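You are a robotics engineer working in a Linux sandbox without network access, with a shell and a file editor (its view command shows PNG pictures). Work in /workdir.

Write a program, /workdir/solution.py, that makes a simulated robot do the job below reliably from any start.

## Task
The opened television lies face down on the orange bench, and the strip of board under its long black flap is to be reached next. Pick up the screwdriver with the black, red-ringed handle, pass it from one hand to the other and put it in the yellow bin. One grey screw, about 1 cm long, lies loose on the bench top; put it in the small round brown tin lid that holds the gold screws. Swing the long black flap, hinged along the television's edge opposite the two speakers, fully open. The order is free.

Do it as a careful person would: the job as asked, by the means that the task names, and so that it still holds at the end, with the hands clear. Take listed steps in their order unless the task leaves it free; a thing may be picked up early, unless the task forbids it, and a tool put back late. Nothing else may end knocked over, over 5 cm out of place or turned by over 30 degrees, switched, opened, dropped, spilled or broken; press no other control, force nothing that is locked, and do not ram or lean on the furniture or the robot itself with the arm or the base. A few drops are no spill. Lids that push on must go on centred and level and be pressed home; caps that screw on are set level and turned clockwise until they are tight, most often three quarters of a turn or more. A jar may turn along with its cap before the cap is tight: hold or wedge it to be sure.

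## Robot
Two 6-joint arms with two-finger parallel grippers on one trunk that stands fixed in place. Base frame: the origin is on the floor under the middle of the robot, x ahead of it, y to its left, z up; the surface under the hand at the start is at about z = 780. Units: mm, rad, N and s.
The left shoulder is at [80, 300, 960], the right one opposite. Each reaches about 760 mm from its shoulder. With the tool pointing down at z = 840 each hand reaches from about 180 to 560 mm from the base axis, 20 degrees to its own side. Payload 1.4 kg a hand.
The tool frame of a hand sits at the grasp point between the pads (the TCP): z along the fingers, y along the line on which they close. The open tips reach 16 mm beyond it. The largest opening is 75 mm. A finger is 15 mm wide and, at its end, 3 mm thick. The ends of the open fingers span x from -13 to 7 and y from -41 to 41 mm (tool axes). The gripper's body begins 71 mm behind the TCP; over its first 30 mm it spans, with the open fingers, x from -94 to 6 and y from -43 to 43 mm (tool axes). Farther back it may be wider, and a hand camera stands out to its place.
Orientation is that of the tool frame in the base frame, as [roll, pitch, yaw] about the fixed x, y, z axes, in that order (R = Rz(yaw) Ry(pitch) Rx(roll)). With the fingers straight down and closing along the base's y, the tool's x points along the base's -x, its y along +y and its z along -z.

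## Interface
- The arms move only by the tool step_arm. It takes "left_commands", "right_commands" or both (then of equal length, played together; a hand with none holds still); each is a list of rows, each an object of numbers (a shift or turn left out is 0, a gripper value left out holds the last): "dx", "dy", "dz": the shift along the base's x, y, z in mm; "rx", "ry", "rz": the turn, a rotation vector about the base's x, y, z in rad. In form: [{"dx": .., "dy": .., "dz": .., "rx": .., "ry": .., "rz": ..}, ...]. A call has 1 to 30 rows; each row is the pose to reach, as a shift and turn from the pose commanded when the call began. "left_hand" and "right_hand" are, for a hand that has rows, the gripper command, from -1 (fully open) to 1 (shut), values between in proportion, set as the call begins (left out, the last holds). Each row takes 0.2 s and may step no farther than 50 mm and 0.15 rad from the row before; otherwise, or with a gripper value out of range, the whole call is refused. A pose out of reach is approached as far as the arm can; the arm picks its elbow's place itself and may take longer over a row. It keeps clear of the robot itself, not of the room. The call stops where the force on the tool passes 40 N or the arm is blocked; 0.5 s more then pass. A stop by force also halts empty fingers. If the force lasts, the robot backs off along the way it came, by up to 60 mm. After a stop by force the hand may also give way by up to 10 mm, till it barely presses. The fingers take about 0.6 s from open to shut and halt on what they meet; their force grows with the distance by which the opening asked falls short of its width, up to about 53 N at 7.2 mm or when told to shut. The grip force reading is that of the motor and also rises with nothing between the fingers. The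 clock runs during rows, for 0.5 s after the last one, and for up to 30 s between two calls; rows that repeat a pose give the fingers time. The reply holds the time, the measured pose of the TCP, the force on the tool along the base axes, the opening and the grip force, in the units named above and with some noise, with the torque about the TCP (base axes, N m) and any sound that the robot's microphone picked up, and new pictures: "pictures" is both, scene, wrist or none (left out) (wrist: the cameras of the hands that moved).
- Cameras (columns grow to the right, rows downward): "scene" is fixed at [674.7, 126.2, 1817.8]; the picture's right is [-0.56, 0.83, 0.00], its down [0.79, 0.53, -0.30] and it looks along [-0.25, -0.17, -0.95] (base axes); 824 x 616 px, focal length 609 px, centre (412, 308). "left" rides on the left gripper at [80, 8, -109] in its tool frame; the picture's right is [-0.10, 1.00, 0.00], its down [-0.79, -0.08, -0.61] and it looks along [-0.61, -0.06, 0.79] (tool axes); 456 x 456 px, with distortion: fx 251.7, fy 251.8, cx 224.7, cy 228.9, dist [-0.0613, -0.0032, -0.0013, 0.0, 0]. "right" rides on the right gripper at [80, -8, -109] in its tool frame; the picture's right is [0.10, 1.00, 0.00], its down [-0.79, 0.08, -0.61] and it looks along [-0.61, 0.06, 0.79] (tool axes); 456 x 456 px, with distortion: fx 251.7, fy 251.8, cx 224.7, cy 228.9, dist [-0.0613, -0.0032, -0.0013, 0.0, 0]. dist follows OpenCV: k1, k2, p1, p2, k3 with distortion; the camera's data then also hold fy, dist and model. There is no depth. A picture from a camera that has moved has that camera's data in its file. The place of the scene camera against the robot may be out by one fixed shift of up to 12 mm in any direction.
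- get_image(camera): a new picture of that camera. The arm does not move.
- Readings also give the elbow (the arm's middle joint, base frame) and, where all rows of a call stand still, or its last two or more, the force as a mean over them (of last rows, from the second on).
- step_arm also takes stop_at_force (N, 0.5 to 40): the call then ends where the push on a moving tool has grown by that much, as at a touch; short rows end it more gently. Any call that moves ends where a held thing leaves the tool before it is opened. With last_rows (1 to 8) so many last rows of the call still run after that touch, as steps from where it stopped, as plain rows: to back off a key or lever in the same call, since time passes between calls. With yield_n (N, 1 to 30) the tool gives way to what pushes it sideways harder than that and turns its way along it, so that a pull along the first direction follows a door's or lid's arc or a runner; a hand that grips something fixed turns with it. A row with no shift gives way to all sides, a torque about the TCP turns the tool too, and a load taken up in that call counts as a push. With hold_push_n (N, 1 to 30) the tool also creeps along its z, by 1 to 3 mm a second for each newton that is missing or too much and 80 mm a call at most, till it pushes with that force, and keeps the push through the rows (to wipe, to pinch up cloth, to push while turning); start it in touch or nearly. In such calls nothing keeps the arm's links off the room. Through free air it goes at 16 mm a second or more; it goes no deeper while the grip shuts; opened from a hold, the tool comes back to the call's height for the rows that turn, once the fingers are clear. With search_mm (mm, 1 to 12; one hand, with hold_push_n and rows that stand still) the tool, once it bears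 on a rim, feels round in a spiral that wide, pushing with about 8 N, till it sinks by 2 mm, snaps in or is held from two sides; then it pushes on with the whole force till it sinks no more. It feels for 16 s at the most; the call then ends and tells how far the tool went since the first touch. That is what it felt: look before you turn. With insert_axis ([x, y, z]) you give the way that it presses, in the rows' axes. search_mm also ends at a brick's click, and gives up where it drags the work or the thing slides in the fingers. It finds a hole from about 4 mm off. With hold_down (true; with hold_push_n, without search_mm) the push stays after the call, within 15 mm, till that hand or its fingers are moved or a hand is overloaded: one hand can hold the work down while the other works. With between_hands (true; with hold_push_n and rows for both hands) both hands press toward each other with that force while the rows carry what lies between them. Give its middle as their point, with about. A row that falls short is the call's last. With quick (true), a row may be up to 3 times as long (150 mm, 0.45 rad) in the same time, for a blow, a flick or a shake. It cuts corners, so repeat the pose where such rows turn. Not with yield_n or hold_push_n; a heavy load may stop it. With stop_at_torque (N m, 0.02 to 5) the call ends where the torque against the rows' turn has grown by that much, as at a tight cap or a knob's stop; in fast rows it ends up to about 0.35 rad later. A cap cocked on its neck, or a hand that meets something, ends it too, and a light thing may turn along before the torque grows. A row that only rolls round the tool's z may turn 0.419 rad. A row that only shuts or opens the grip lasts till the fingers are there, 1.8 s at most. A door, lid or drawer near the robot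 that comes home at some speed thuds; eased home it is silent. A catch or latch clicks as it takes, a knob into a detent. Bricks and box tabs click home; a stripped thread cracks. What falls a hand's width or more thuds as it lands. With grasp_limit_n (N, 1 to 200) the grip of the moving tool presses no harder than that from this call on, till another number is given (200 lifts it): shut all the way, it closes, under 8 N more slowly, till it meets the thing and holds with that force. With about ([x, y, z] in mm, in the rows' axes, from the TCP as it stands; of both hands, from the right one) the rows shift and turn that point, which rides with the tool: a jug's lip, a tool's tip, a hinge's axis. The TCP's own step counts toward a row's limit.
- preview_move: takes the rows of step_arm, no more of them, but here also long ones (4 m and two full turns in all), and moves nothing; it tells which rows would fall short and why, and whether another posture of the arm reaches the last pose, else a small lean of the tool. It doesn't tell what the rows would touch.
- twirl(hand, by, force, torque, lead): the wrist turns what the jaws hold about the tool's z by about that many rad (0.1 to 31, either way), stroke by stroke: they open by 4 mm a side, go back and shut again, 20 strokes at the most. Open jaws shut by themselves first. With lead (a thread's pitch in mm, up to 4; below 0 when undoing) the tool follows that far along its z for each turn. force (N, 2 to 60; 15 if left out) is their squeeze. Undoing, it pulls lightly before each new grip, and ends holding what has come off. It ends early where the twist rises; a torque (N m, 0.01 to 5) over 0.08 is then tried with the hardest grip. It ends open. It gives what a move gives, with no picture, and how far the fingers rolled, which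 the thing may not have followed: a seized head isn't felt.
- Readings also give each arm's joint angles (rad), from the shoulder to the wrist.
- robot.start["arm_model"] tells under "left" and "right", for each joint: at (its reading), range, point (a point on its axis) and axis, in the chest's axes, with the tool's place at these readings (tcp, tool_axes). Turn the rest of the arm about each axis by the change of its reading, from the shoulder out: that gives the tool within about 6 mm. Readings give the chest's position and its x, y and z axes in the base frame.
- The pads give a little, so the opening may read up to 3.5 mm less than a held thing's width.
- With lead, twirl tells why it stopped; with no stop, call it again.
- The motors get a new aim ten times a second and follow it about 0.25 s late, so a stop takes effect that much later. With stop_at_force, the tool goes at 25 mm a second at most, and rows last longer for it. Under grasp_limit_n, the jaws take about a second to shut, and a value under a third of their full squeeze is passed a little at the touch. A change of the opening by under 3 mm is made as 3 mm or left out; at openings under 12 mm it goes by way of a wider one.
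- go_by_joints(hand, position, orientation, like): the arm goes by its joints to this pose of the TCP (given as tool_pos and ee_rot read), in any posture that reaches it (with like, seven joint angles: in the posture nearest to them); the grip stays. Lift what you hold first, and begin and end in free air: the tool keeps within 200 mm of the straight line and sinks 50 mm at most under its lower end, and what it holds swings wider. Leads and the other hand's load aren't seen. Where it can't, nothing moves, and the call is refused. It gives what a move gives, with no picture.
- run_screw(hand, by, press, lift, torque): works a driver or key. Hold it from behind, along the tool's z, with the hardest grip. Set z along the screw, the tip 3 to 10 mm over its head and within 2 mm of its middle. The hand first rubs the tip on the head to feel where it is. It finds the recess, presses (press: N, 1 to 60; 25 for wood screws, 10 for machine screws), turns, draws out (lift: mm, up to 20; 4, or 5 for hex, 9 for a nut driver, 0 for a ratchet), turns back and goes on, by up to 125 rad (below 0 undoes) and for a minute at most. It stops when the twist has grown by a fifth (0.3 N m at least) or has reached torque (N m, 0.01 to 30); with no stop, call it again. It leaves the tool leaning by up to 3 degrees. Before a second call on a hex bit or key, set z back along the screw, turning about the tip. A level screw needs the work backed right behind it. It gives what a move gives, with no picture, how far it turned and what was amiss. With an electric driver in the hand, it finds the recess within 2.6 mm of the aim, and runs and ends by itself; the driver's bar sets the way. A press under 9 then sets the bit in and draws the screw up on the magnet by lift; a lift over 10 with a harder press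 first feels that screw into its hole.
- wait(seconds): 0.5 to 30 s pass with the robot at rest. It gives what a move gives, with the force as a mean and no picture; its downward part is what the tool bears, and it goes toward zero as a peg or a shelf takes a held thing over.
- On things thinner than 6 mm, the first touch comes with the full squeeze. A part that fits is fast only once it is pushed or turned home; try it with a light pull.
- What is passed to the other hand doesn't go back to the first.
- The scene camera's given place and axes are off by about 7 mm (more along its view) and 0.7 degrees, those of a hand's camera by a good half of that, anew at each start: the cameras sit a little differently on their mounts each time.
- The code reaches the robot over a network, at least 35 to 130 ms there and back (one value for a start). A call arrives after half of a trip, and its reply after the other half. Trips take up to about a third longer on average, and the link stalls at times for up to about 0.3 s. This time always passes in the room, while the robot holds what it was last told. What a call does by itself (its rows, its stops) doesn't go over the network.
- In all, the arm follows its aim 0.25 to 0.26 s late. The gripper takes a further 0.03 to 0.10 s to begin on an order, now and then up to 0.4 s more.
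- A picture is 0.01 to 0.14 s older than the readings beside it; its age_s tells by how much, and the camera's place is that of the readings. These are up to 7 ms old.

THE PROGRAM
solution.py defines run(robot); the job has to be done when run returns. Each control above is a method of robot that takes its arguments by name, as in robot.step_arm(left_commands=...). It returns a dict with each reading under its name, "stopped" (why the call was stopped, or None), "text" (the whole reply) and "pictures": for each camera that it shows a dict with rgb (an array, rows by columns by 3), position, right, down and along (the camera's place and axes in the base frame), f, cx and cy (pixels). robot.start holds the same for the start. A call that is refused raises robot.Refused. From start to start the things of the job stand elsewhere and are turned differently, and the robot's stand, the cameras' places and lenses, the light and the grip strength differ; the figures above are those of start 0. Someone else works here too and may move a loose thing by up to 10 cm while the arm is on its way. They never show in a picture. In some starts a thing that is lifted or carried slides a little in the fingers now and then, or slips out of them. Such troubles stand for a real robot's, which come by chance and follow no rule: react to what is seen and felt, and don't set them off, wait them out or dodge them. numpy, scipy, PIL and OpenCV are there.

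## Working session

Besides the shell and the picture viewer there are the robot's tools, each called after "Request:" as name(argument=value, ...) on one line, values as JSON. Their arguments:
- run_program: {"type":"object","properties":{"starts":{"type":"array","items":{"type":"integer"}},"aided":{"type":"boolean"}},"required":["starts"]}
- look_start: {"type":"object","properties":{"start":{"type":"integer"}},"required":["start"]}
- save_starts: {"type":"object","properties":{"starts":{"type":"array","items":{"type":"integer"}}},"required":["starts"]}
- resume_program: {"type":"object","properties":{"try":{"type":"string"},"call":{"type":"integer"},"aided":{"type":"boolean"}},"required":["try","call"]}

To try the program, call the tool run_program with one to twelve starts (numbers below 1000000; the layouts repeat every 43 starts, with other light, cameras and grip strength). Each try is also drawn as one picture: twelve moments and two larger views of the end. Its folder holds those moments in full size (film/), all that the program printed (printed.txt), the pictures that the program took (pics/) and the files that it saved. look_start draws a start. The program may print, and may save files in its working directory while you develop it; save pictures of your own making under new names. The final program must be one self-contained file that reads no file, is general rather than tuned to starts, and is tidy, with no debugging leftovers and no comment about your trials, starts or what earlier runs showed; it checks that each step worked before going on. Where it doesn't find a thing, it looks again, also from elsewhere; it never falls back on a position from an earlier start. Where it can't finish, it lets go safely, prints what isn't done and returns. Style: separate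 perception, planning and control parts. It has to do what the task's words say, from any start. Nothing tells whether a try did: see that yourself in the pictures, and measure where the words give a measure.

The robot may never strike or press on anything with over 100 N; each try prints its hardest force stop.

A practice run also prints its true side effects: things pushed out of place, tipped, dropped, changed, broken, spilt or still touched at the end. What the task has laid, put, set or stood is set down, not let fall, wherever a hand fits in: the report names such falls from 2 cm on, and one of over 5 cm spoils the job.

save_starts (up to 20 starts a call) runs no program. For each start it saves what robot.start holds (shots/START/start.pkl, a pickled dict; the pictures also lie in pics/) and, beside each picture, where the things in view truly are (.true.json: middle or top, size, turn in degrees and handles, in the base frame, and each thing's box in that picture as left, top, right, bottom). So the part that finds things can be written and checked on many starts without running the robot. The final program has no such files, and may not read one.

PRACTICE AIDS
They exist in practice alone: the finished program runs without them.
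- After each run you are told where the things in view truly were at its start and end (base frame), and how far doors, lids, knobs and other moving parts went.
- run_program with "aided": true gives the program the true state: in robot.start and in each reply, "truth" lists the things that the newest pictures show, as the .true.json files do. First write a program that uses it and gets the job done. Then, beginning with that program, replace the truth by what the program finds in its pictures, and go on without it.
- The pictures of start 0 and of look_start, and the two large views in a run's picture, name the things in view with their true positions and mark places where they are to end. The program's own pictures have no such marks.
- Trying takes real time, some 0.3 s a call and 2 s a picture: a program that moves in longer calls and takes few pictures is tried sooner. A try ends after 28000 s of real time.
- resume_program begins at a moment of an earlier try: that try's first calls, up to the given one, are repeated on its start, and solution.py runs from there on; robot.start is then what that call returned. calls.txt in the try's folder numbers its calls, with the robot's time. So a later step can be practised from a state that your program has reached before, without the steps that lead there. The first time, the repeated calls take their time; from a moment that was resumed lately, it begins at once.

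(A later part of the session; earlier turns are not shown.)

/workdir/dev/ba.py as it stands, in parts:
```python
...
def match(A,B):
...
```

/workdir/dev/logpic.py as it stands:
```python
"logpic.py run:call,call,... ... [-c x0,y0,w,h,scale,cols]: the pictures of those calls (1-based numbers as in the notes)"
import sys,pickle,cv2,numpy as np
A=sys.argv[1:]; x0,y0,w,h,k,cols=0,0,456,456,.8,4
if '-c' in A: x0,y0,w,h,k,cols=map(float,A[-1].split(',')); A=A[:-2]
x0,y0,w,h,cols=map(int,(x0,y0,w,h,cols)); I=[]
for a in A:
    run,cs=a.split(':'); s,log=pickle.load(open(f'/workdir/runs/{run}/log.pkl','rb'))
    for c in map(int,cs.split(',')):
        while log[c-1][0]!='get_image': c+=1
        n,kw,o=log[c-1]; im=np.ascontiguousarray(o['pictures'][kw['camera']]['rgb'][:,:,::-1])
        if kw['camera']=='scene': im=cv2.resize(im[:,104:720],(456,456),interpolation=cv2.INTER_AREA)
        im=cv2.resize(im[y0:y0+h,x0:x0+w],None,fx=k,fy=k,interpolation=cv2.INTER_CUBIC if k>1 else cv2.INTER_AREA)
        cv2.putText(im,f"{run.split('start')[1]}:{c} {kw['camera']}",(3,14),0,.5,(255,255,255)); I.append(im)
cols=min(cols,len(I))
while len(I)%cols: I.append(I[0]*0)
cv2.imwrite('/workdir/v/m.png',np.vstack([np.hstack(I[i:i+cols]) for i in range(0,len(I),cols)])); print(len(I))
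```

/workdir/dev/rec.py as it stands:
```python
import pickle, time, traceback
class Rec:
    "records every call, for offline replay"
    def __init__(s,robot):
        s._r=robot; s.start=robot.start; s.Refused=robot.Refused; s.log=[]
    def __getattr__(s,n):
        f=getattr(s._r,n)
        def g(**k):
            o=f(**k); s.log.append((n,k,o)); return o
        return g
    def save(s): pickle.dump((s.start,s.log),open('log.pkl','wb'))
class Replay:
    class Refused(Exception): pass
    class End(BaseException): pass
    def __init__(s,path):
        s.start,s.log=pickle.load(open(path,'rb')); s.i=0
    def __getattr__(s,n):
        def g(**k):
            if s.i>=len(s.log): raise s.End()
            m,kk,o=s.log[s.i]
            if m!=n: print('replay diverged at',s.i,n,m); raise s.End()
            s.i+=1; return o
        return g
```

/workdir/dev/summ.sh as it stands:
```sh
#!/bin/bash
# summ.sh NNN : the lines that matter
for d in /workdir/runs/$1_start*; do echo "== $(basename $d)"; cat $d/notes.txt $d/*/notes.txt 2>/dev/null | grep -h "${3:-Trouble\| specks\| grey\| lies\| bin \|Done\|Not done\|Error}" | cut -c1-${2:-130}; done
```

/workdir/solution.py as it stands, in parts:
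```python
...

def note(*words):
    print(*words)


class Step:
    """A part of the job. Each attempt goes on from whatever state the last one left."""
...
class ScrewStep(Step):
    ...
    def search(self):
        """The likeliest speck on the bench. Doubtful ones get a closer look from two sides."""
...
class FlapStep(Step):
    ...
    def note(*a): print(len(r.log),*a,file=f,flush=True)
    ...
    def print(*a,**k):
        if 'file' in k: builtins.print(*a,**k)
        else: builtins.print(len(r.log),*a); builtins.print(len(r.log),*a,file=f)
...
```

Request:
run_program(starts=[72,88,89,90,91,93,99,100,101,102,104,106])

```text
start 72: the program ran to its end; ended at 314 s after 183 calls; force stops 0; side effects: none; picture: runs/025_start72/film.png
truly, at the start (base frame, mm): black cross-head screwdriver middle [437.0, 36.0, 807.0], turned -150.0 degrees; salvage bin middle [490.0, -388.0, 817.0], turned 84.0 degrees; spare screw middle [393.0, -140.0, 784.0], turned -30.0 degrees; tin lid middle [469.0, -245.0, 784.0], turned 156.0 degrees; source board cover middle [638.0, 261.0, 808.0], turned to -0.0 degrees (shut 0.0, open 130.0); speaker lead plug middle [396.0, 285.0, 808.0], turned 170.0 degrees; key lead middle [388.0, 296.0, 802.0]; key lead plug middle [434.0, 289.0, 808.0], turned 169.0 degrees; left speaker lead middle [364.0, 312.0, 806.0]; backlight lead plug middle [455.0, 291.0, 808.0], turned 170.0 degrees; tape over the leads middle [445.0, 320.0, 800.0], its own corners [[410.0, 304.0, 799.0], [484.0, 320.0, 799.0], [481.0, 336.0, 799.0], [406.0, 320.0, 799.0]], 100% lying open; board screw middle [387.0, 238.0, 804.0], turned -85.0 degrees; right speaker lead middle [377.0, 232.0, 803.0]; tape on the bracket middle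 [350.0, 242.0, 801.0], its own corners [[338.0, 281.0, 801.0], [345.0, 201.0, 801.0], [363.0, 203.0, 801.0], [355.0, 283.0, 801.0]], 100% lying open; left speaker middle [327.0, 354.0, 813.0], turned -85.0 degrees; spare screw middle [458.0, -244.0, 786.0], turned -70.0 degrees
truly, at the end (base frame, mm): black cross-head screwdriver middle [491.0, -390.0, 790.0], turned 172.0 degrees; salvage bin middle [490.0, -388.0, 817.0], turned 84.0 degrees; spare screw middle [468.0, -245.0, 788.0], turned -74.0 degrees; tin lid middle [469.0, -245.0, 784.0], turned 156.0 degrees; source board cover middle [670.0, 265.0, 813.0], turned to 130.0 degrees (shut 0.0, open 130.0); left speaker middle [328.0, 354.0, 813.0], turned -85.0 degrees; backlight lead middle [410.0, 417.0, 801.0]; tape on the backlight lead middle [421.0, 450.0, 799.0], its own corners [[389.0, 432.0, 799.0], [457.0, 453.0, 799.0], [452.0, 469.0, 799.0], [384.0, 448.0, 799.0]], 100% lying open; left speaker lead middle [364.0, 312.0, 806.0]; key lead middle [388.0, 297.0, 802.0]; speaker lead plug middle [397.0, 285.0, 808.0], turned 169.0 degrees; tape over the leads middle [446.0, 321.0, 800.0], its own corners [[411.0, 304.0, 799.0], [485.0, 320.0, 799.0], [482.0, 337.0, 799.0], [407.0, 320.0, 799.0]], 100% lying open; key lead plug middle [435.0, 289.0, 808.0], turned 168.0 degrees; tape on the bracket middle [351.0, 243.0, 801.0], its own corners [[338.0, 282.0, 801.0], [346.0, 202.0, 801.0], [364.0, 203.0, 801.0], [356.0, 283.0, 801.0]], 100% lying open; key and sensor board middle [320.0, 236.0, 795.0], turned -85.0 degrees; right speaker lead middle [377.0, 233.0, 803.0]
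truly, parts that move: source board cover turns from 0 (shut) to 130 (open) degrees: -0 at the start, -0 to 130 on the way, 130 at the end
183 Done.

start 88: the program ran to its end; ended at 310 s after 185 calls; force stops 0; side effects: none; picture: runs/025_start88/film.png
truly, at the start (base frame, mm): black cross-head screwdriver middle [437.0, 36.0, 807.0], turned -150.0 degrees; salvage bin middle [486.0, -417.0, 817.0], turned 24.0 degrees; spare screw middle [471.0, -111.0, 784.0], turned -147.0 degrees; tin lid middle [534.0, -254.0, 784.0], turned 63.0 degrees; source board cover middle [638.0, 261.0, 808.0], turned to -0.0 degrees (shut 0.0, open 130.0); speaker lead plug middle [396.0, 285.0, 808.0], turned 170.0 degrees; key lead middle [388.0, 296.0, 802.0]; key lead plug middle [434.0, 289.0, 808.0], turned 169.0 degrees; left speaker lead middle [364.0, 312.0, 806.0]; backlight lead plug middle [455.0, 291.0, 808.0], turned 170.0 degrees; tape over the leads middle [445.0, 320.0, 800.0], its own corners [[410.0, 304.0, 799.0], [484.0, 320.0, 799.0], [481.0, 336.0, 799.0], [406.0, 320.0, 799.0]], 100% lying open; board screw middle [387.0, 238.0, 804.0], turned -85.0 degrees; right speaker lead middle [377.0, 232.0, 803.0]; tape on the bracket middle [350.0, 242.0, 801.0], its own corners [[338.0, 281.0, 801.0], [345.0, 201.0, 801.0], [363.0, 203.0, 801.0], [355.0, 283.0, 801.0]], 100% lying open; left speaker middle [327.0, 354.0, 813.0], turned -85.0 degrees; television bezel middle [483.0, 252.0, 789.0], turned -85.0 degrees
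truly, at the end (base frame, mm): black cross-head screwdriver middle [481.0, -420.0, 790.0], turned 115.0 degrees; salvage bin middle [486.0, -417.0, 817.0], turned 24.0 degrees; tin lid middle [534.0, -254.0, 784.0], turned 63.0 degrees; source board cover middle [672.0, 265.0, 813.0], turned to 130.0 degrees (shut 0.0, open 130.0); left speaker middle [330.0, 355.0, 813.0], turned -85.0 degrees; backlight lead middle [413.0, 418.0, 801.0]; tape on the backlight lead middle [423.0, 451.0, 799.0], its own corners [[391.0, 432.0, 799.0], [460.0, 454.0, 799.0], [455.0, 470.0, 799.0], [386.0, 449.0, 799.0]], 100% lying open; left speaker lead middle [366.0, 313.0, 806.0]; key lead middle [390.0, 298.0, 802.0]; tape over the leads middle [448.0, 321.0, 800.0], its own corners [[413.0, 305.0, 799.0], [487.0, 321.0, 799.0], [484.0, 337.0, 799.0], [409.0, 321.0, 799.0]], 100% lying open; key lead plug middle [437.0, 290.0, 808.0], turned 168.0 degrees; tape on the bracket middle [353.0, 244.0, 801.0], its own corners [[340.0, 283.0, 801.0], [348.0, 203.0, 801.0], [366.0, 204.0, 801.0], [358.0, 284.0, 801.0]], 100% lying open; key and sensor board middle [321.0, 238.0, 795.0], turned -85.0 degrees; right speaker lead middle [379.0, 234.0, 803.0]; television bezel middle [486.0, 253.0, 789.0], turned -85.0 degrees; opened television middle [493.0, 254.0, 801.0], turned -85.0 degrees
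truly, parts that move: source board cover turns from 0 (shut) to 130 (open) degrees: -0 at the start, -0 to 130 on the way, 130 at the end
185 Done.

start 89: the program ran to its end; ended at 305 s after 184 calls; force stops 0; side effects: none; picture: runs/025_start89/film.png
truly, at the start (base frame, mm): black cross-head screwdriver middle [437.0, 36.0, 807.0], turned -150.0 degrees; salvage bin middle [448.0, -426.0, 817.0], turned 112.0 degrees; spare screw middle [432.0, -267.0, 784.0], turned -75.0 degrees; tin lid middle [572.0, -217.0, 784.0], turned 88.0 degrees; source board cover middle [638.0, 261.0, 808.0], turned to -0.0 degrees (shut 0.0, open 130.0); speaker lead plug middle [396.0, 285.0, 808.0], turned 170.0 degrees; key lead middle [388.0, 296.0, 802.0]; key lead plug middle [434.0, 289.0, 808.0], turned 169.0 degrees; left speaker lead middle [364.0, 312.0, 806.0]; backlight lead plug middle [455.0, 291.0, 808.0], turned 170.0 degrees; tape over the leads middle [445.0, 320.0, 800.0], its own corners [[410.0, 304.0, 799.0], [484.0, 320.0, 799.0], [481.0, 336.0, 799.0], [406.0, 320.0, 799.0]], 100% lying open; board screw middle [387.0, 238.0, 804.0], turned -85.0 degrees; right speaker lead middle [377.0, 232.0, 803.0]; tape on the bracket middle [350.0, 242.0, 801.0], its own corners [[338.0, 281.0, 801.0], [345.0, 201.0, 801.0], [363.0, 203.0, 801.0], [355.0, 283.0, 801.0]], 100% lying open; left speaker middle [327.0, 354.0, 813.0], turned -85.0 degrees; television bezel middle [483.0, 252.0, 789.0], turned -85.0 degrees
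truly, at the end (base frame, mm): black cross-head screwdriver middle [452.0, -428.0, 790.0], turned -160.0 degrees; salvage bin middle [448.0, -426.0, 817.0], turned 112.0 degrees; tin lid middle [572.0, -217.0, 784.0], turned 88.0 degrees; source board cover middle [672.0, 265.0, 813.0], turned to 130.0 degrees (shut 0.0, open 130.0); left speaker middle [331.0, 356.0, 813.0], turned -85.0 degrees; backlight lead middle [413.0, 418.0, 801.0]; tape on the backlight lead middle [423.0, 452.0, 799.0], its own corners [[392.0, 433.0, 799.0], [460.0, 454.0, 799.0], [455.0, 470.0, 799.0], [387.0, 449.0, 799.0]], 100% lying open; left speaker lead middle [366.0, 314.0, 806.0]; key lead middle [391.0, 298.0, 802.0]; tape over the leads middle [448.0, 322.0, 800.0], its own corners [[413.0, 305.0, 799.0], [487.0, 321.0, 799.0], [484.0, 338.0, 799.0], [409.0, 322.0, 799.0]], 100% lying open; key lead plug middle [437.0, 290.0, 808.0], turned 168.0 degrees; tape on the bracket middle [353.0, 244.0, 801.0], its own corners [[340.0, 283.0, 801.0], [348.0, 203.0, 801.0], [366.0, 205.0, 801.0], [358.0, 285.0, 801.0]], 100% lying open; key and sensor board middle [321.0, 238.0, 795.0], turned -85.0 degrees; right speaker lead middle [379.0, 234.0, 803.0]; television bezel middle [486.0, 254.0, 789.0], turned -85.0 degrees; opened television middle [493.0, 254.0, 801.0], turned -85.0 degrees
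truly, parts that move: source board cover turns from 0 (shut) to 130 (open) degrees: -0 at the start, -0 to 130 on the way, 130 at the end
184 Done.

start 90: the program ran to its end; ended at 297 s after 183 calls; force stops 0; side effects: none; picture: runs/025_start90/film.png
truly, at the start (base frame, mm): black cross-head screwdriver middle [437.0, 36.0, 807.0], turned -150.0 degrees; salvage bin middle [462.0, -365.0, 817.0], turned -94.0 degrees; spare screw middle [458.0, -90.0, 784.0], turned -83.0 degrees; tin lid middle [475.0, -253.0, 784.0], turned -98.0 degrees; source board cover middle [638.0, 261.0, 808.0], turned to -0.0 degrees (shut 0.0, open 130.0); speaker lead plug middle [396.0, 285.0, 808.0], turned 170.0 degrees; key lead middle [388.0, 296.0, 802.0]; key lead plug middle [434.0, 289.0, 808.0], turned 169.0 degrees; left speaker lead middle [364.0, 312.0, 806.0]; backlight lead plug middle [455.0, 291.0, 808.0], turned 170.0 degrees; tape over the leads middle [445.0, 320.0, 800.0], its own corners [[410.0, 304.0, 799.0], [484.0, 320.0, 799.0], [481.0, 336.0, 799.0], [406.0, 320.0, 799.0]], 100% lying open; board screw middle [387.0, 238.0, 804.0], turned -85.0 degrees; right speaker lead middle [377.0, 232.0, 803.0]; tape on the bracket middle [350.0, 242.0, 801.0], its own corners [[338.0, 281.0, 801.0], [345.0, 201.0, 801.0], [363.0, 203.0, 801.0], [355.0, 283.0, 801.0]], 100% lying open; left speaker middle [327.0, 354.0, 813.0], turned -85.0 degrees; spare screw middle [477.0, -264.0, 786.0], turned 36.0 degrees
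truly, at the end (base frame, mm): black cross-head screwdriver middle [463.0, -365.0, 790.0], turned 175.0 degrees; salvage bin middle [462.0, -365.0, 817.0], turned -94.0 degrees; spare screw middle [474.0, -253.0, 788.0], turned -76.0 degrees; tin lid middle [475.0, -253.0, 784.0], turned -98.0 degrees; source board cover middle [670.0, 265.0, 813.0], turned to 130.0 degrees (shut 0.0, open 130.0); left speaker middle [329.0, 355.0, 813.0], turned -85.0 degrees; backlight lead middle [411.0, 418.0, 801.0]; tape on the backlight lead middle [421.0, 451.0, 799.0], its own corners [[390.0, 432.0, 799.0], [458.0, 453.0, 799.0], [453.0, 470.0, 799.0], [385.0, 448.0, 799.0]], 100% lying open; left speaker lead middle [365.0, 313.0, 806.0]; key lead middle [389.0, 297.0, 802.0]; speaker lead plug middle [398.0, 286.0, 808.0], turned 169.0 degrees; tape over the leads middle [447.0, 321.0, 800.0], its own corners [[411.0, 304.0, 799.0], [486.0, 320.0, 799.0], [483.0, 337.0, 799.0], [408.0, 321.0, 799.0]], 100% lying open; key lead plug middle [435.0, 289.0, 808.0], turned 168.0 degrees; tape on the bracket middle [351.0, 243.0, 801.0], its own corners [[339.0, 282.0, 801.0], [346.0, 202.0, 801.0], [364.0, 204.0, 801.0], [357.0, 284.0, 801.0]], 100% lying open; key and sensor board middle [320.0, 237.0, 795.0], turned -85.0 degrees; backlight lead plug middle [456.0, 291.0, 808.0], turned 169.0 degrees
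truly, parts that move: source board cover turns from 0 (shut) to 130 (open) degrees: -0 at the start, -0 to 130 on the way, 130 at the end
183 Done.

start 91: the program ran to its end; ended at 315 s after 184 calls; force stops 0; side effects: none; picture: runs/025_start91/film.png
truly, at the start (base frame, mm): black cross-head screwdriver middle [387.0, -14.0, 807.0], turned -150.0 degrees; salvage bin middle [408.0, -446.0, 817.0], turned 38.0 degrees; spare screw middle [399.0, -139.0, 784.0], turned -49.0 degrees; tin lid middle [412.0, -237.0, 784.0], turned -71.0 degrees; source board cover middle [588.0, 211.0, 808.0], turned to -0.0 degrees (shut 0.0, open 130.0); tape over the leads middle [395.0, 270.0, 800.0], its own corners [[360.0, 254.0, 799.0], [434.0, 270.0, 799.0], [431.0, 286.0, 799.0], [356.0, 270.0, 799.0]], 100% lying open; backlight lead plug middle [405.0, 241.0, 808.0], turned 170.0 degrees; key lead plug middle [384.0, 239.0, 808.0], turned 169.0 degrees; speaker lead plug middle [346.0, 235.0, 808.0], turned 170.0 degrees; spare screw middle [419.0, -246.0, 786.0], turned 63.0 degrees; backlight lead middle [359.0, 367.0, 801.0]; key lead middle [338.0, 246.0, 802.0]; spare screw middle [401.0, -230.0, 786.0], turned 24.0 degrees; left speaker lead middle [314.0, 262.0, 806.0]; spare screw middle [416.0, -225.0, 786.0], turned 3.0 degrees; tape on the backlight lead middle [370.0, 400.0, 799.0], its own corners [[338.0, 381.0, 799.0], [406.0, 403.0, 799.0], [401.0, 419.0, 799.0], [333.0, 397.0, 799.0]], 100% lying open
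truly, at the end (base frame, mm): black cross-head screwdriver middle [411.0, -438.0, 790.0], turned 128.0 degrees; salvage bin middle [407.0, -447.0, 817.0], turned 38.0 degrees; spare screw middle [406.0, -236.0, 786.0], turned -40.0 degrees; tin lid middle [412.0, -237.0, 784.0], turned -72.0 degrees; source board cover middle [623.0, 215.0, 813.0], turned to 130.0 degrees (shut 0.0, open 130.0); tape on the backlight lead middle [374.0, 402.0, 799.0], its own corners [[342.0, 383.0, 799.0], [410.0, 404.0, 799.0], [405.0, 420.0, 799.0], [337.0, 399.0, 799.0]], 100% lying open; backlight lead middle [363.0, 368.0, 801.0]; left speaker middle [281.0, 306.0, 813.0], turned -85.0 degrees; left speaker lead middle [317.0, 264.0, 806.0]; key lead middle [341.0, 248.0, 802.0]; tape over the leads middle [399.0, 272.0, 800.0], its own corners [[364.0, 255.0, 799.0], [438.0, 271.0, 799.0], [435.0, 288.0, 799.0], [360.0, 272.0, 799.0]], 100% lying open; speaker lead plug middle [350.0, 237.0, 808.0], turned 169.0 degrees; key lead plug middle [388.0, 240.0, 808.0], turned 168.0 degrees; backlight lead plug middle [409.0, 242.0, 808.0], turned 169.0 degrees; tape on the bracket middle [304.0, 194.0, 801.0], its own corners [[291.0, 233.0, 801.0], [299.0, 153.0, 801.0], [317.0, 155.0, 801.0], [309.0, 234.0, 801.0]], 100% lying open; key and sensor board middle [272.0, 188.0, 795.0], turned -85.0 degrees
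truly, parts that move: source board cover turns from 0 (shut) to 130 (open) degrees: -0 at the start, -0 to 130 on the way, 130 at the end
184 Done.

start 93: the program ran to its end; ended at 324 s after 194 calls; force stops 0; side effects: none; picture: runs/025_start93/film.png
truly, at the start (base frame, mm): black cross-head screwdriver middle [437.0, 36.0, 807.0], turned -150.0 degrees; salvage bin middle [484.0, -406.0, 817.0], turned 47.0 degrees; spare screw middle [425.0, -215.0, 784.0], turned 38.0 degrees; tin lid middle [504.0, -230.0, 784.0], turned 176.0 degrees; source board cover middle [638.0, 261.0, 808.0], turned to -0.0 degrees (shut 0.0, open 130.0); speaker lead plug middle [396.0, 285.0, 808.0], turned 170.0 degrees; key lead middle [388.0, 296.0, 802.0]; key lead plug middle [434.0, 289.0, 808.0], turned 169.0 degrees; left speaker lead middle [364.0, 312.0, 806.0]; backlight lead plug middle [455.0, 291.0, 808.0], turned 170.0 degrees; tape over the leads middle [445.0, 320.0, 800.0], its own corners [[410.0, 304.0, 799.0], [484.0, 320.0, 799.0], [481.0, 336.0, 799.0], [406.0, 320.0, 799.0]], 100% lying open; board screw middle [387.0, 238.0, 804.0], turned -85.0 degrees; right speaker lead middle [377.0, 232.0, 803.0]; tape on the bracket middle [350.0, 242.0, 801.0], its own corners [[338.0, 281.0, 801.0], [345.0, 201.0, 801.0], [363.0, 203.0, 801.0], [355.0, 283.0, 801.0]], 100% lying open; left speaker middle [327.0, 354.0, 813.0], turned -85.0 degrees; television bezel middle [483.0, 252.0, 789.0], turned -85.0 degrees
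truly, at the end (base frame, mm): black cross-head screwdriver middle [486.0, -407.0, 790.0], turned 136.0 degrees; salvage bin middle [484.0, -407.0, 817.0], turned 47.0 degrees; spare screw middle [497.0, -225.0, 786.0], turned 57.0 degrees; tin lid middle [504.0, -230.0, 784.0], turned 176.0 degrees; source board cover middle [673.0, 265.0, 813.0], turned to 130.0 degrees (shut 0.0, open 130.0); left speaker middle [332.0, 356.0, 813.0], turned -85.0 degrees; backlight lead middle [414.0, 419.0, 801.0]; tape on the backlight lead middle [424.0, 452.0, 799.0], its own corners [[393.0, 433.0, 799.0], [461.0, 454.0, 799.0], [456.0, 471.0, 799.0], [388.0, 449.0, 799.0]], 100% lying open; left speaker lead middle [368.0, 314.0, 806.0]; key lead middle [392.0, 299.0, 802.0]; tape over the leads middle [449.0, 322.0, 800.0], its own corners [[414.0, 306.0, 799.0], [488.0, 321.0, 799.0], [485.0, 338.0, 799.0], [410.0, 322.0, 799.0]], 100% lying open; tape on the bracket middle [354.0, 244.0, 801.0], its own corners [[341.0, 283.0, 801.0], [349.0, 203.0, 801.0], [367.0, 205.0, 801.0], [359.0, 285.0, 801.0]], 100% lying open; key and sensor board middle [323.0, 238.0, 795.0], turned -85.0 degrees; right speaker lead middle [380.0, 234.0, 803.0]; television bezel middle [487.0, 254.0, 789.0], turned -85.0 degrees; opened television middle [494.0, 255.0, 801.0], turned -85.0 degrees
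truly, parts that move: source board cover turns from 0 (shut) to 130 (open) degrees: -0 at the start, -0 to 130 on the way, 130 at the end
194 Done.

start 99: the program ran to its end; ended at 301 s after 184 calls; force stops 0; side effects: none; picture: runs/025_start99/film.png
truly, at the start (base frame, mm): black cross-head screwdriver middle [437.0, 36.0, 807.0], turned -150.0 degrees; salvage bin middle [481.0, -331.0, 817.0], turned 37.0 degrees; tin lid middle [465.0, -179.0, 784.0], turned -179.0 degrees; source board cover middle [638.0, 261.0, 808.0], turned to -0.0 degrees (shut 0.0, open 130.0); speaker lead plug middle [396.0, 285.0, 808.0], turned 170.0 degrees; key lead middle [388.0, 296.0, 802.0]; key lead plug middle [434.0, 289.0, 808.0], turned 169.0 degrees; left speaker lead middle [364.0, 312.0, 806.0]; backlight lead plug middle [455.0, 291.0, 808.0], turned 170.0 degrees; tape over the leads middle [445.0, 320.0, 800.0], its own corners [[410.0, 304.0, 799.0], [484.0, 320.0, 799.0], [481.0, 336.0, 799.0], [406.0, 320.0, 799.0]], 100% lying open; board screw middle [387.0, 238.0, 804.0], turned -85.0 degrees; right speaker lead middle [377.0, 232.0, 803.0]; tape on the bracket middle [350.0, 242.0, 801.0], its own corners [[338.0, 281.0, 801.0], [345.0, 201.0, 801.0], [363.0, 203.0, 801.0], [355.0, 283.0, 801.0]], 100% lying open; left speaker middle [327.0, 354.0, 813.0], turned -85.0 degrees; television bezel middle [483.0, 252.0, 789.0], turned -85.0 degrees; key and sensor board middle [319.0, 236.0, 795.0], turned -85.0 degrees
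truly, at the end (base frame, mm): black cross-head screwdriver middle [479.0, -326.0, 790.0], turned 126.0 degrees; salvage bin middle [481.0, -331.0, 817.0], turned 37.0 degrees; tin lid middle [463.0, -177.0, 784.0], turned -179.0 degrees; source board cover middle [670.0, 264.0, 813.0], turned to 130.0 degrees (shut 0.0, open 130.0); left speaker middle [329.0, 355.0, 813.0], turned -85.0 degrees; backlight lead middle [411.0, 417.0, 801.0]; tape on the backlight lead middle [421.0, 451.0, 799.0], its own corners [[390.0, 432.0, 799.0], [458.0, 453.0, 799.0], [453.0, 470.0, 799.0], [385.0, 448.0, 799.0]], 100% lying open; left speaker lead middle [365.0, 313.0, 806.0]; key lead middle [389.0, 297.0, 802.0]; tape over the leads middle [447.0, 321.0, 800.0], its own corners [[411.0, 304.0, 799.0], [486.0, 320.0, 799.0], [482.0, 337.0, 799.0], [408.0, 321.0, 799.0]], 100% lying open; key lead plug middle [435.0, 289.0, 808.0], turned 168.0 degrees; tape on the bracket middle [351.0, 243.0, 801.0], its own corners [[339.0, 282.0, 801.0], [346.0, 202.0, 801.0], [364.0, 204.0, 801.0], [357.0, 284.0, 801.0]], 100% lying open; key and sensor board middle [320.0, 237.0, 795.0], turned -85.0 degrees; right speaker lead middle [378.0, 233.0, 803.0]; television bezel middle [484.0, 253.0, 789.0], turned -85.0 degrees; opened television middle [491.0, 254.0, 801.0], turned -85.0 degrees
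truly, parts that move: source board cover turns from 0 (shut) to 130 (open) degrees: -0 at the start, -0 to 130 on the way, 130 at the end
184 Done.

start 100: the program ran to its end; ended at 333 s after 190 calls; force stops 0; side effects: none; picture: runs/025_start100/film.png
truly, at the start (base frame, mm): black cross-head screwdriver middle [437.0, 36.0, 807.0], turned -150.0 degrees; salvage bin middle [499.0, -361.0, 817.0], turned 119.0 degrees; spare screw middle [403.0, -87.0, 784.0], turned 160.0 degrees; tin lid middle [566.0, -218.0, 784.0], turned 119.0 degrees; source board cover middle [638.0, 261.0, 808.0], turned to -0.0 degrees (shut 0.0, open 130.0); speaker lead plug middle [396.0, 285.0, 808.0], turned 170.0 degrees; key lead middle [388.0, 296.0, 802.0]; key lead plug middle [434.0, 289.0, 808.0], turned 169.0 degrees; left speaker lead middle [364.0, 312.0, 806.0]; backlight lead plug middle [455.0, 291.0, 808.0], turned 170.0 degrees; tape over the leads middle [445.0, 320.0, 800.0], its own corners [[410.0, 304.0, 799.0], [484.0, 320.0, 799.0], [481.0, 336.0, 799.0], [406.0, 320.0, 799.0]], 100% lying open; board screw middle [387.0, 238.0, 804.0], turned -85.0 degrees; right speaker lead middle [377.0, 232.0, 803.0]; tape on the bracket middle [350.0, 242.0, 801.0], its own corners [[338.0, 281.0, 801.0], [345.0, 201.0, 801.0], [363.0, 203.0, 801.0], [355.0, 283.0, 801.0]], 100% lying open; left speaker middle [327.0, 354.0, 813.0], turned -85.0 degrees; television bezel middle [483.0, 252.0, 789.0], turned -85.0 degrees
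truly, at the end (base frame, mm): black cross-head screwdriver middle [498.0, -363.0, 790.0], turned -153.0 degrees; salvage bin middle [499.0, -361.0, 817.0], turned 119.0 degrees; tin lid middle [566.0, -218.0, 784.0], turned 119.0 degrees; source board cover middle [671.0, 264.0, 813.0], turned to 130.0 degrees (shut 0.0, open 130.0); left speaker middle [330.0, 355.0, 813.0], turned -85.0 degrees; backlight lead middle [412.0, 418.0, 801.0]; tape on the backlight lead middle [422.0, 451.0, 799.0], its own corners [[391.0, 432.0, 799.0], [459.0, 454.0, 799.0], [454.0, 470.0, 799.0], [386.0, 448.0, 799.0]], 100% lying open; left speaker lead middle [366.0, 313.0, 806.0]; key lead middle [390.0, 297.0, 802.0]; tape over the leads middle [447.0, 321.0, 800.0], its own corners [[412.0, 305.0, 799.0], [486.0, 320.0, 799.0], [483.0, 337.0, 799.0], [408.0, 321.0, 799.0]], 100% lying open; key lead plug middle [436.0, 290.0, 808.0], turned 168.0 degrees; tape on the bracket middle [352.0, 243.0, 801.0], its own corners [[339.0, 282.0, 801.0], [347.0, 203.0, 801.0], [365.0, 204.0, 801.0], [357.0, 284.0, 801.0]], 100% lying open; key and sensor board middle [321.0, 237.0, 795.0], turned -85.0 degrees; right speaker lead middle [378.0, 233.0, 803.0]; television bezel middle [485.0, 253.0, 789.0], turned -85.0 degrees; opened television middle [492.0, 254.0, 801.0], turned -85.0 degrees
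truly, parts that move: source board cover turns from 0 (shut) to 130 (open) degrees: -0 at the start, -0 to 130 on the way, 130 at the end
190 Done.

start 101: the program ran to its end; ended at 307 s after 175 calls; force stops 0; side effects: none; picture: runs/025_start101/film.png
truly, at the start (base frame, mm): black cross-head screwdriver middle [437.0, -14.0, 807.0], turned -150.0 degrees; salvage bin middle [454.0, -444.0, 817.0], turned -100.0 degrees; spare screw middle [442.0, -317.0, 784.0], turned -9.0 degrees; tin lid middle [575.0, -244.0, 784.0], turned 0.0 degrees; source board cover middle [638.0, 211.0, 808.0], turned to -0.0 degrees (shut 0.0, open 130.0); left speaker lead middle [364.0, 262.0, 806.0]; key lead middle [388.0, 246.0, 802.0]; speaker lead plug middle [396.0, 235.0, 808.0], turned 170.0 degrees; tape over the leads middle [445.0, 270.0, 800.0], its own corners [[410.0, 254.0, 799.0], [484.0, 270.0, 799.0], [481.0, 286.0, 799.0], [406.0, 270.0, 799.0]], 100% lying open; key lead plug middle [434.0, 239.0, 808.0], turned 169.0 degrees; left speaker middle [327.0, 304.0, 813.0], turned -85.0 degrees; backlight lead middle [409.0, 367.0, 801.0]; backlight lead plug middle [455.0, 241.0, 808.0], turned 170.0 degrees; tape on the backlight lead middle [420.0, 400.0, 799.0], its own corners [[388.0, 381.0, 799.0], [456.0, 403.0, 799.0], [451.0, 419.0, 799.0], [383.0, 397.0, 799.0]], 100% lying open; board screw middle [387.0, 188.0, 804.0], turned -85.0 degrees; right speaker lead middle [377.0, 182.0, 803.0]
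truly, at the end (base frame, mm): black cross-head screwdriver middle [459.0, -447.0, 790.0], turned 167.0 degrees; salvage bin middle [454.0, -444.0, 817.0], turned -100.0 degrees; tin lid middle [575.0, -245.0, 784.0], turned 0.0 degrees; source board cover middle [670.0, 214.0, 813.0], turned to 130.0 degrees (shut 0.0, open 130.0); left speaker middle [329.0, 305.0, 813.0], turned -85.0 degrees; tape on the backlight lead middle [421.0, 401.0, 799.0], its own corners [[390.0, 382.0, 799.0], [458.0, 403.0, 799.0], [453.0, 419.0, 799.0], [385.0, 398.0, 799.0]], 100% lying open; backlight lead middle [411.0, 367.0, 801.0]; left speaker lead middle [365.0, 263.0, 806.0]; key lead middle [389.0, 247.0, 802.0]; speaker lead plug middle [398.0, 235.0, 808.0], turned 169.0 degrees; tape over the leads middle [447.0, 271.0, 800.0], its own corners [[411.0, 254.0, 799.0], [486.0, 270.0, 799.0], [482.0, 287.0, 799.0], [408.0, 271.0, 799.0]], 100% lying open; key lead plug middle [436.0, 239.0, 808.0], turned 168.0 degrees; backlight lead plug middle [456.0, 241.0, 808.0], turned 168.0 degrees; tape on the bracket middle [351.0, 193.0, 801.0], its own corners [[339.0, 232.0, 801.0], [346.0, 152.0, 801.0], [364.0, 154.0, 801.0], [357.0, 234.0, 801.0]], 100% lying open; key and sensor board middle [320.0, 187.0, 795.0], turned -85.0 degrees; right speaker lead middle [378.0, 183.0, 803.0]
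truly, parts that move: source board cover turns from 0 (shut) to 130 (open) degrees: -0 at the start, -0 to 130 on the way, 130 at the end
175 Done.

start 102: the program ran to its end; ended at 300 s after 184 calls; force stops 0; side effects: none; picture: runs/025_start102/film.png
truly, at the start (base frame, mm): black cross-head screwdriver middle [437.0, 86.0, 807.0], turned -150.0 degrees; salvage bin middle [518.0, -364.0, 817.0], turned -169.0 degrees; tin lid middle [558.0, -208.0, 784.0], turned -172.0 degrees; source board cover middle [638.0, 311.0, 808.0], turned to -0.0 degrees (shut 0.0, open 130.0); board screw middle [387.0, 288.0, 804.0], turned -85.0 degrees; speaker lead plug middle [396.0, 335.0, 808.0], turned 170.0 degrees; right speaker lead middle [377.0, 282.0, 803.0]; tape on the bracket middle [350.0, 292.0, 801.0], its own corners [[338.0, 331.0, 801.0], [345.0, 251.0, 801.0], [363.0, 253.0, 801.0], [355.0, 333.0, 801.0]], 100% lying open; key lead plug middle [434.0, 339.0, 808.0], turned 169.0 degrees; key lead middle [388.0, 346.0, 802.0]; left speaker lead middle [364.0, 362.0, 806.0]; backlight lead plug middle [455.0, 341.0, 808.0], turned 170.0 degrees; main board middle [461.0, 253.0, 812.0], turned 170.0 degrees; key and sensor board middle [319.0, 286.0, 795.0], turned -85.0 degrees; tape over the leads middle [445.0, 370.0, 800.0], its own corners [[410.0, 354.0, 799.0], [484.0, 370.0, 799.0], [481.0, 386.0, 799.0], [406.0, 370.0, 799.0]], 100% lying open; board screw middle [395.0, 203.0, 804.0], turned -85.0 degrees
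truly, at the end (base frame, mm): black cross-head screwdriver middle [521.0, -362.0, 790.0], turned 100.0 degrees; salvage bin middle [518.0, -364.0, 817.0], turned -169.0 degrees; tin lid middle [558.0, -208.0, 784.0], turned -172.0 degrees; source board cover middle [673.0, 315.0, 813.0], turned to 130.0 degrees (shut 0.0, open 130.0); left speaker middle [332.0, 406.0, 813.0], turned -85.0 degrees; left speaker lead middle [368.0, 364.0, 806.0]; backlight lead middle [414.0, 468.0, 801.0]; tape on the backlight lead middle [425.0, 502.0, 799.0], its own corners [[393.0, 483.0, 799.0], [461.0, 504.0, 799.0], [456.0, 521.0, 799.0], [388.0, 499.0, 799.0]], 100% lying open; key lead middle [392.0, 348.0, 802.0]; key and sensor board middle [323.0, 288.0, 795.0], turned -85.0 degrees; tape on the bracket middle [354.0, 294.0, 801.0], its own corners [[342.0, 333.0, 801.0], [349.0, 253.0, 801.0], [367.0, 255.0, 801.0], [360.0, 335.0, 801.0]], 100% lying open; tape over the leads middle [450.0, 372.0, 800.0], its own corners [[414.0, 355.0, 799.0], [489.0, 371.0, 799.0], [486.0, 388.0, 799.0], [411.0, 372.0, 799.0]], 100% lying open; right speaker lead middle [381.0, 284.0, 803.0]; television bezel middle [487.0, 304.0, 789.0], turned -85.0 degrees; main board middle [465.0, 255.0, 812.0], turned 169.0 degrees; opened television middle [495.0, 304.0, 801.0], turned -85.0 degrees
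truly, parts that move: source board cover turns from 0 (shut) to 130 (open) degrees: -0 at the start, -0 to 130 on the way, 130 at the end
184 Done.

start 104: the program ran to its end; ended at 307 s after 183 calls; force stops 0; side effects: none; picture: runs/025_start104/film.png
truly, at the start (base frame, mm): black cross-head screwdriver middle [437.0, -14.0, 807.0], turned -150.0 degrees; salvage bin middle [440.0, -447.0, 817.0], turned 174.0 degrees; spare screw middle [425.0, -122.0, 784.0], turned -41.0 degrees; tin lid middle [494.0, -282.0, 784.0], turned -9.0 degrees; source board cover middle [638.0, 211.0, 808.0], turned to -0.0 degrees (shut 0.0, open 130.0); left speaker lead middle [364.0, 262.0, 806.0]; key lead middle [388.0, 246.0, 802.0]; left speaker middle [327.0, 304.0, 813.0], turned -85.0 degrees; speaker lead plug middle [396.0, 235.0, 808.0], turned 170.0 degrees; tape over the leads middle [445.0, 270.0, 800.0], its own corners [[410.0, 254.0, 799.0], [484.0, 270.0, 799.0], [481.0, 286.0, 799.0], [406.0, 270.0, 799.0]], 100% lying open; key lead plug middle [434.0, 239.0, 808.0], turned 169.0 degrees; backlight lead middle [409.0, 367.0, 801.0]; backlight lead plug middle [455.0, 241.0, 808.0], turned 170.0 degrees; spare screw middle [483.0, -289.0, 786.0], turned 86.0 degrees; spare screw middle [486.0, -273.0, 786.0], turned 65.0 degrees; tape on the backlight lead middle [420.0, 400.0, 799.0], its own corners [[388.0, 381.0, 799.0], [456.0, 403.0, 799.0], [451.0, 419.0, 799.0], [383.0, 397.0, 799.0]], 100% lying open
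truly, at the end (base frame, mm): black cross-head screwdriver middle [437.0, -455.0, 790.0], turned 79.0 degrees; salvage bin middle [439.0, -448.0, 817.0], turned 174.0 degrees; tin lid middle [494.0, -282.0, 784.0], turned -9.0 degrees; source board cover middle [670.0, 214.0, 813.0], turned to 130.0 degrees (shut 0.0, open 130.0); left speaker middle [328.0, 304.0, 813.0], turned -85.0 degrees; tape on the backlight lead middle [421.0, 400.0, 799.0], its own corners [[389.0, 381.0, 799.0], [457.0, 403.0, 799.0], [452.0, 419.0, 799.0], [384.0, 398.0, 799.0]], 100% lying open; backlight lead middle [410.0, 367.0, 801.0]; left speaker lead middle [364.0, 262.0, 806.0]; key lead middle [388.0, 247.0, 802.0]; speaker lead plug middle [397.0, 235.0, 808.0], turned 169.0 degrees; tape over the leads middle [446.0, 271.0, 800.0], its own corners [[411.0, 254.0, 799.0], [485.0, 270.0, 799.0], [482.0, 287.0, 799.0], [407.0, 270.0, 799.0]], 100% lying open; key lead plug middle [435.0, 239.0, 808.0], turned 168.0 degrees; shielded inverter board middle [416.0, 651.0, 727.0], turned 178.0 degrees; tape on the bracket middle [351.0, 192.0, 801.0], its own corners [[338.0, 231.0, 801.0], [346.0, 152.0, 801.0], [364.0, 153.0, 801.0], [356.0, 233.0, 801.0]], 100% lying open; key and sensor board middle [320.0, 186.0, 795.0], turned -85.0 degrees; yellow wire middle [424.0, 641.0, 712.0]
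truly, parts that move: source board cover turns from 0 (shut) to 130 (open) degrees: -0 at the start, -0 to 130 on the way, 130 at the end
183 Done.

start 106: the program ran to its end; ended at 306 s after 185 calls; force stops 0; side effects: none; picture: runs/025_start106/film.png
truly, at the start (base frame, mm): black cross-head screwdriver middle [437.0, 86.0, 807.0], turned -150.0 degrees; salvage bin middle [500.0, -402.0, 817.0], turned -103.0 degrees; tin lid middle [557.0, -198.0, 784.0], turned 71.0 degrees; source board cover middle [638.0, 311.0, 808.0], turned to -0.0 degrees (shut 0.0, open 130.0); board screw middle [387.0, 288.0, 804.0], turned -85.0 degrees; speaker lead plug middle [396.0, 335.0, 808.0], turned 170.0 degrees; right speaker lead middle [377.0, 282.0, 803.0]; key lead plug middle [434.0, 339.0, 808.0], turned 169.0 degrees; key lead middle [388.0, 346.0, 802.0]; tape on the bracket middle [350.0, 292.0, 801.0], its own corners [[338.0, 331.0, 801.0], [345.0, 251.0, 801.0], [363.0, 253.0, 801.0], [355.0, 333.0, 801.0]], 100% lying open; backlight lead plug middle [455.0, 341.0, 808.0], turned 170.0 degrees; left speaker lead middle [364.0, 362.0, 806.0]; main board middle [461.0, 253.0, 812.0], turned 170.0 degrees; tape over the leads middle [445.0, 370.0, 800.0], its own corners [[410.0, 354.0, 799.0], [484.0, 370.0, 799.0], [481.0, 386.0, 799.0], [406.0, 370.0, 799.0]], 100% lying open; key and sensor board middle [319.0, 286.0, 795.0], turned -85.0 degrees; board screw middle [395.0, 203.0, 804.0], turned -85.0 degrees
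truly, at the end (base frame, mm): black cross-head screwdriver middle [501.0, -404.0, 790.0], turned 165.0 degrees; salvage bin middle [500.0, -402.0, 817.0], turned -103.0 degrees; tin lid middle [557.0, -198.0, 784.0], turned 71.0 degrees; source board cover middle [670.0, 315.0, 813.0], turned to 130.0 degrees (shut 0.0, open 130.0); left speaker middle [329.0, 405.0, 813.0], turned -85.0 degrees; left speaker lead middle [365.0, 363.0, 806.0]; backlight lead middle [410.0, 467.0, 801.0]; tape on the backlight lead middle [421.0, 501.0, 799.0], its own corners [[389.0, 482.0, 799.0], [458.0, 503.0, 799.0], [452.0, 520.0, 799.0], [384.0, 498.0, 799.0]], 100% lying open; key lead middle [389.0, 347.0, 802.0]; tape on the bracket middle [351.0, 293.0, 801.0], its own corners [[339.0, 332.0, 801.0], [346.0, 252.0, 801.0], [364.0, 254.0, 801.0], [356.0, 333.0, 801.0]], 100% lying open; key and sensor board middle [320.0, 287.0, 795.0], turned -85.0 degrees; tape over the leads middle [446.0, 371.0, 800.0], its own corners [[411.0, 354.0, 799.0], [485.0, 370.0, 799.0], [482.0, 387.0, 799.0], [407.0, 371.0, 799.0]], 100% lying open; key lead plug middle [435.0, 339.0, 808.0], turned 169.0 degrees; right speaker lead middle [378.0, 283.0, 803.0]; television bezel middle [484.0, 303.0, 789.0], turned -85.0 degrees; main board middle [462.0, 254.0, 812.0], turned 169.0 degrees
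truly, parts that move: source board cover turns from 0 (shut) to 130 (open) degrees: -0 at the start, -0 to 130 on the way, 130 at the end
185 Done.
```

```bash
cd /workdir; dev/summ.sh 025 150 "Trouble\| specks\| grey\|Not done\|Error\|Halted"; A=""; for d in runs/025_start*; do n=$(grep "grey in lid" $d/notes.txt | tail -1 | cut -d' ' -f1); A="$A $(basename $d):$n"; done; python3 dev/logpic.py $A -c 140,100,180,150,1.2,6
```

```text
== 025_start100
41 specks [394. -85. 786.] s0.059 v4 r0.09 0.064; [ 659. -120.  777.] s0.023 v3 r0.15 0.002; [ 598. -154.  787.] s0.006 v5 r-0.00 0.000;
45 specks [393. -85. 786.] s0.061 v6 r0.08 0.067; [ 659. -120.  777.] s0.023 v3 r0.14 0.002; [ 394. -128.  780.] s0.034 v6 r0.01 0.000;
78 grey in lid 0.375
== 025_start101
41 specks [ 432. -314.  786.] s0.231 v5 r0.12 0.254; [ 393. -176.  780.] s0.029 v4 r-0.01 0.000; [ 398. -157.  780.] s0.021 v5 r-0.01 0.000;
71 grey in lid 0.354
== 025_start102
41 specks [ 546. -110.  785.] s0.181 v6 r0.15 0.199; [ 433. -409.  780.] s0.045 v2 r0.04 0.002; [ 391. -160.  782.] s0.012 v3 r0.00 0.000;
72 grey in lid 0.371
== 025_start104
41 specks [ 424. -132.  787.] s0.062 v6 r0.14 0.068; [ 356. -238.  784.] s0.012 v3 r-0.04 0.001; [ 400. -189.  780.] s0.028 v3 r-0.00 0.000;
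45 specks [ 424. -132.  787.] s0.057 v8 r0.14 0.062; [ 567. -466.  783.] s0.026 v2 r0.05 0.008; [ 356. -237.  783.] s0.011 v4 r-0.06 0.001;
75 grey in lid 0.356
== 025_start106
42 specks [ 555. -140.  785.] s0.182 v7 r0.25 0.200; [633. -90. 789.] s0.018 v4 r0.03 0.001; [ 380. -159.  782.] s0.025 v3 r-0.00 0.001;
76 grey in lid 0.295
== 025_start72
41 specks [ 394. -131.  786.] s0.058 v3 r0.08 0.064; [ 639. -120.  788.] s0.016 v5 r0.00 0.001; [ 404. -120.  780.] s0.034 v3 r0.01 0.000;
45 specks [ 394. -131.  786.] s0.057 v5 r0.08 0.063; [ 358. -173.  786.] s0.012 v5 r-0.03 0.001; [ 639. -120.  788.] s0.016 v5 r0.00 0.001;
76 grey in lid 0.291
== 025_start88
41 specks [ 467. -109.  785.] s0.222 v6 r0.22 0.244; [ 424. -320.  788.] s0.017 v3 r0.02 0.004; [357. -58. 779.] s0.036 v3 r0.12 0.004;
76 grey in lid 0.273
== 025_start89
41 specks [ 425. -268.  786.] s0.128 v4 r0.17 0.140; [351. -60. 779.] s0.025 v3 r0.04 0.002; [ 632. -135.  788.] s0.022 v4 r-0.07 0.002;
76 grey in lid 0.421
== 025_start90
41 specks [444. -95. 785.] s0.210 v5 r0.23 0.231; [ 648. -135.  782.] s0.018 v3 r0.19 0.005; [ 413. -272.  778.] s0.012 v3 r0.05 0.001;
74 grey in lid 0.289
== 025_start91
41 specks [ 396. -131.  786.] s0.198 v6 r0.24 0.218; [ 622. -158.  784.] s0.018 v3 r0.14 0.017; [ 334. -250.  781.] s0.025 v3 r0.02 0.000;
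74 grey in lid 0.322
== 025_start93
42 specks [ 421. -208.  788.] s0.049 v5 r0.13 0.053; [ 424. -270.  787.] s0.017 v3 r0.03 0.009; [355. -53. 779.] s0.032 v3 r0.05 0.002;
46 specks [ 421. -208.  788.] s0.057 v7 r0.14 0.063; [ 355. -172.  780.] s0.028 v5 r0.03 0.001; [ 380. -200.  782.] s0.013 v5 r0.00 0.000;
79 grey in lid 0.354
== 025_start99
42 specks [ 511. -128.  785.] s0.212 v6 r0.17 0.234; [ 645. -118.  788.] s0.015 v3 r0.03 0.004; [ 418. -414.  784.] s0.015 v2 r-0.01 0.001;
76 grey in lid 0.266
12
```

View /workdir/v/m.png

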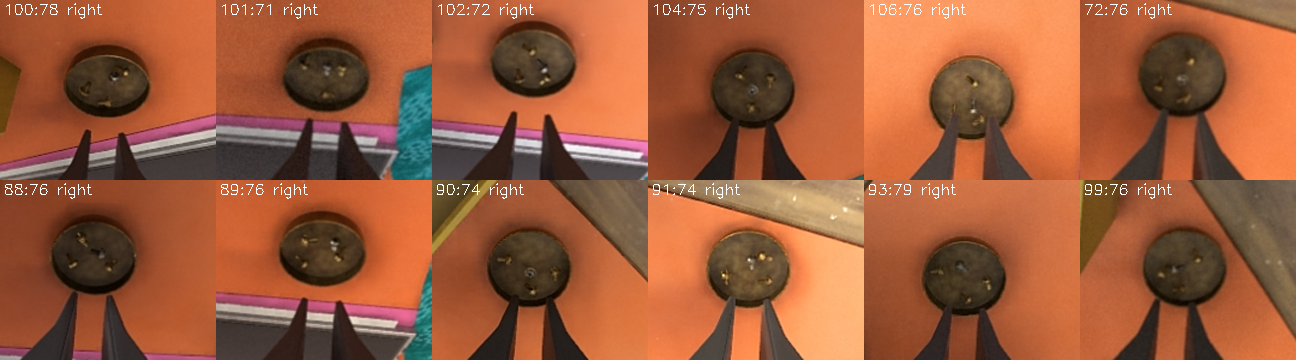

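```bash
cd /workdir; cp -r src dev/src_025; python3 -m pyflakes --version 2>&1 | head -1; python3 -m pycodestyle --version 2>&1 | head -1; cat dev/ed.py; cat dev/d38.py; tail -5 runs/023_start53/printed.txt; tail -3 runs/023_start53/calls.txt | cut -c1-200
cat > dev/final.py <<'E'
"writes solution.py from src/ without the notes"
import re,glob,sys
t=''.join(open(f).read() for f in sorted(glob.glob('/workdir/src/*.py')))
t=t.replace('def note(*words):\n    print(*words)\n\n\n','')
L=[l for l in t.split('\n') if not re.match(r'\s*(note\(|cls\.last = )',l)]
t='\n'.join(L)
assert 'note(' not in t and '.last' not in t
open(sys.argv[1] if len(sys.argv)>1 else '/workdir/solution.py','w').write(t)
E
python3 dev/final.py /tmp/f.py; python3 - <<'E'
import re,collections,ast
t=open('/tmp/f.py').read()
c=collections.Counter(re.findall(r'[A-Za-z_]\w*',re.sub(r'#.*|""".*?"""','',t)))
print('once:',[k for k,v in c.items() if v==1 and re.search(r'(def|class) '+k+r'\b|\b'+k+r'\b[\w, ]* = |import .*\b'+k+r'\b',t)])
print(collections.Counter(min(len(l),110) for l in t.split('\n') if len(l)>99))
print(len(t.split('\n')))
E
```

```text
python3.13: No module named pyflakes
python3.13: No module named pycodestyle
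def edit(path,*pairs):
    path='/workdir/src/'+path if '/' not in path else path
    s=open(path).read()
    for a,b in pairs:
        if isinstance(a,tuple):
            i=s.index(a[0]); j=s.index(a[1],i+1) if a[1] else len(s); s=s[:i]+b+s[j:]
        else:
            assert s.count(a)==1,(a,s.count(a))
            s=s.replace(a,b)
    open(path,'w').write(s)
import sys,types,resource; sys.path.insert(0,'/workdir/dev')
from rec import Replay
run=sys.argv[1]; src=open(f'/workdir/runs/{run}/solution.py').read().split("\nimport sys")[0]
m=types.ModuleType('old'); sys.modules['old']=m; exec(src,m.__dict__); m.note=lambda *a:None; m.print=lambda *a,**k:None
r=Replay(f'/workdir/runs/{run}/log.pkl'); print(resource.getrusage(0).ru_maxrss/1e3)
try: m.run(r)
except r.End: pass
print(r.i,resource.getrusage(0).ru_maxrss/1e3,resource.getrusage(0).ru_utime)
99 Trouble: the bin has been moved
131 Trouble: the screw is not where it was seen
184 Trouble: the fingers shut beside the screw
216 Trouble: the bin has been moved
273 Trouble: the fingers shut beside the screw
299 574.0 s step_arm
300 574.2 s get_image
301 575.6 s get_image
once: ['true', 'replace', 'numpy', '__matmul__', 'angles']
Counter({101: 17, 100: 12, 102: 7, 104: 6, 103: 3, 106: 2, 105: 2})
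2199
```

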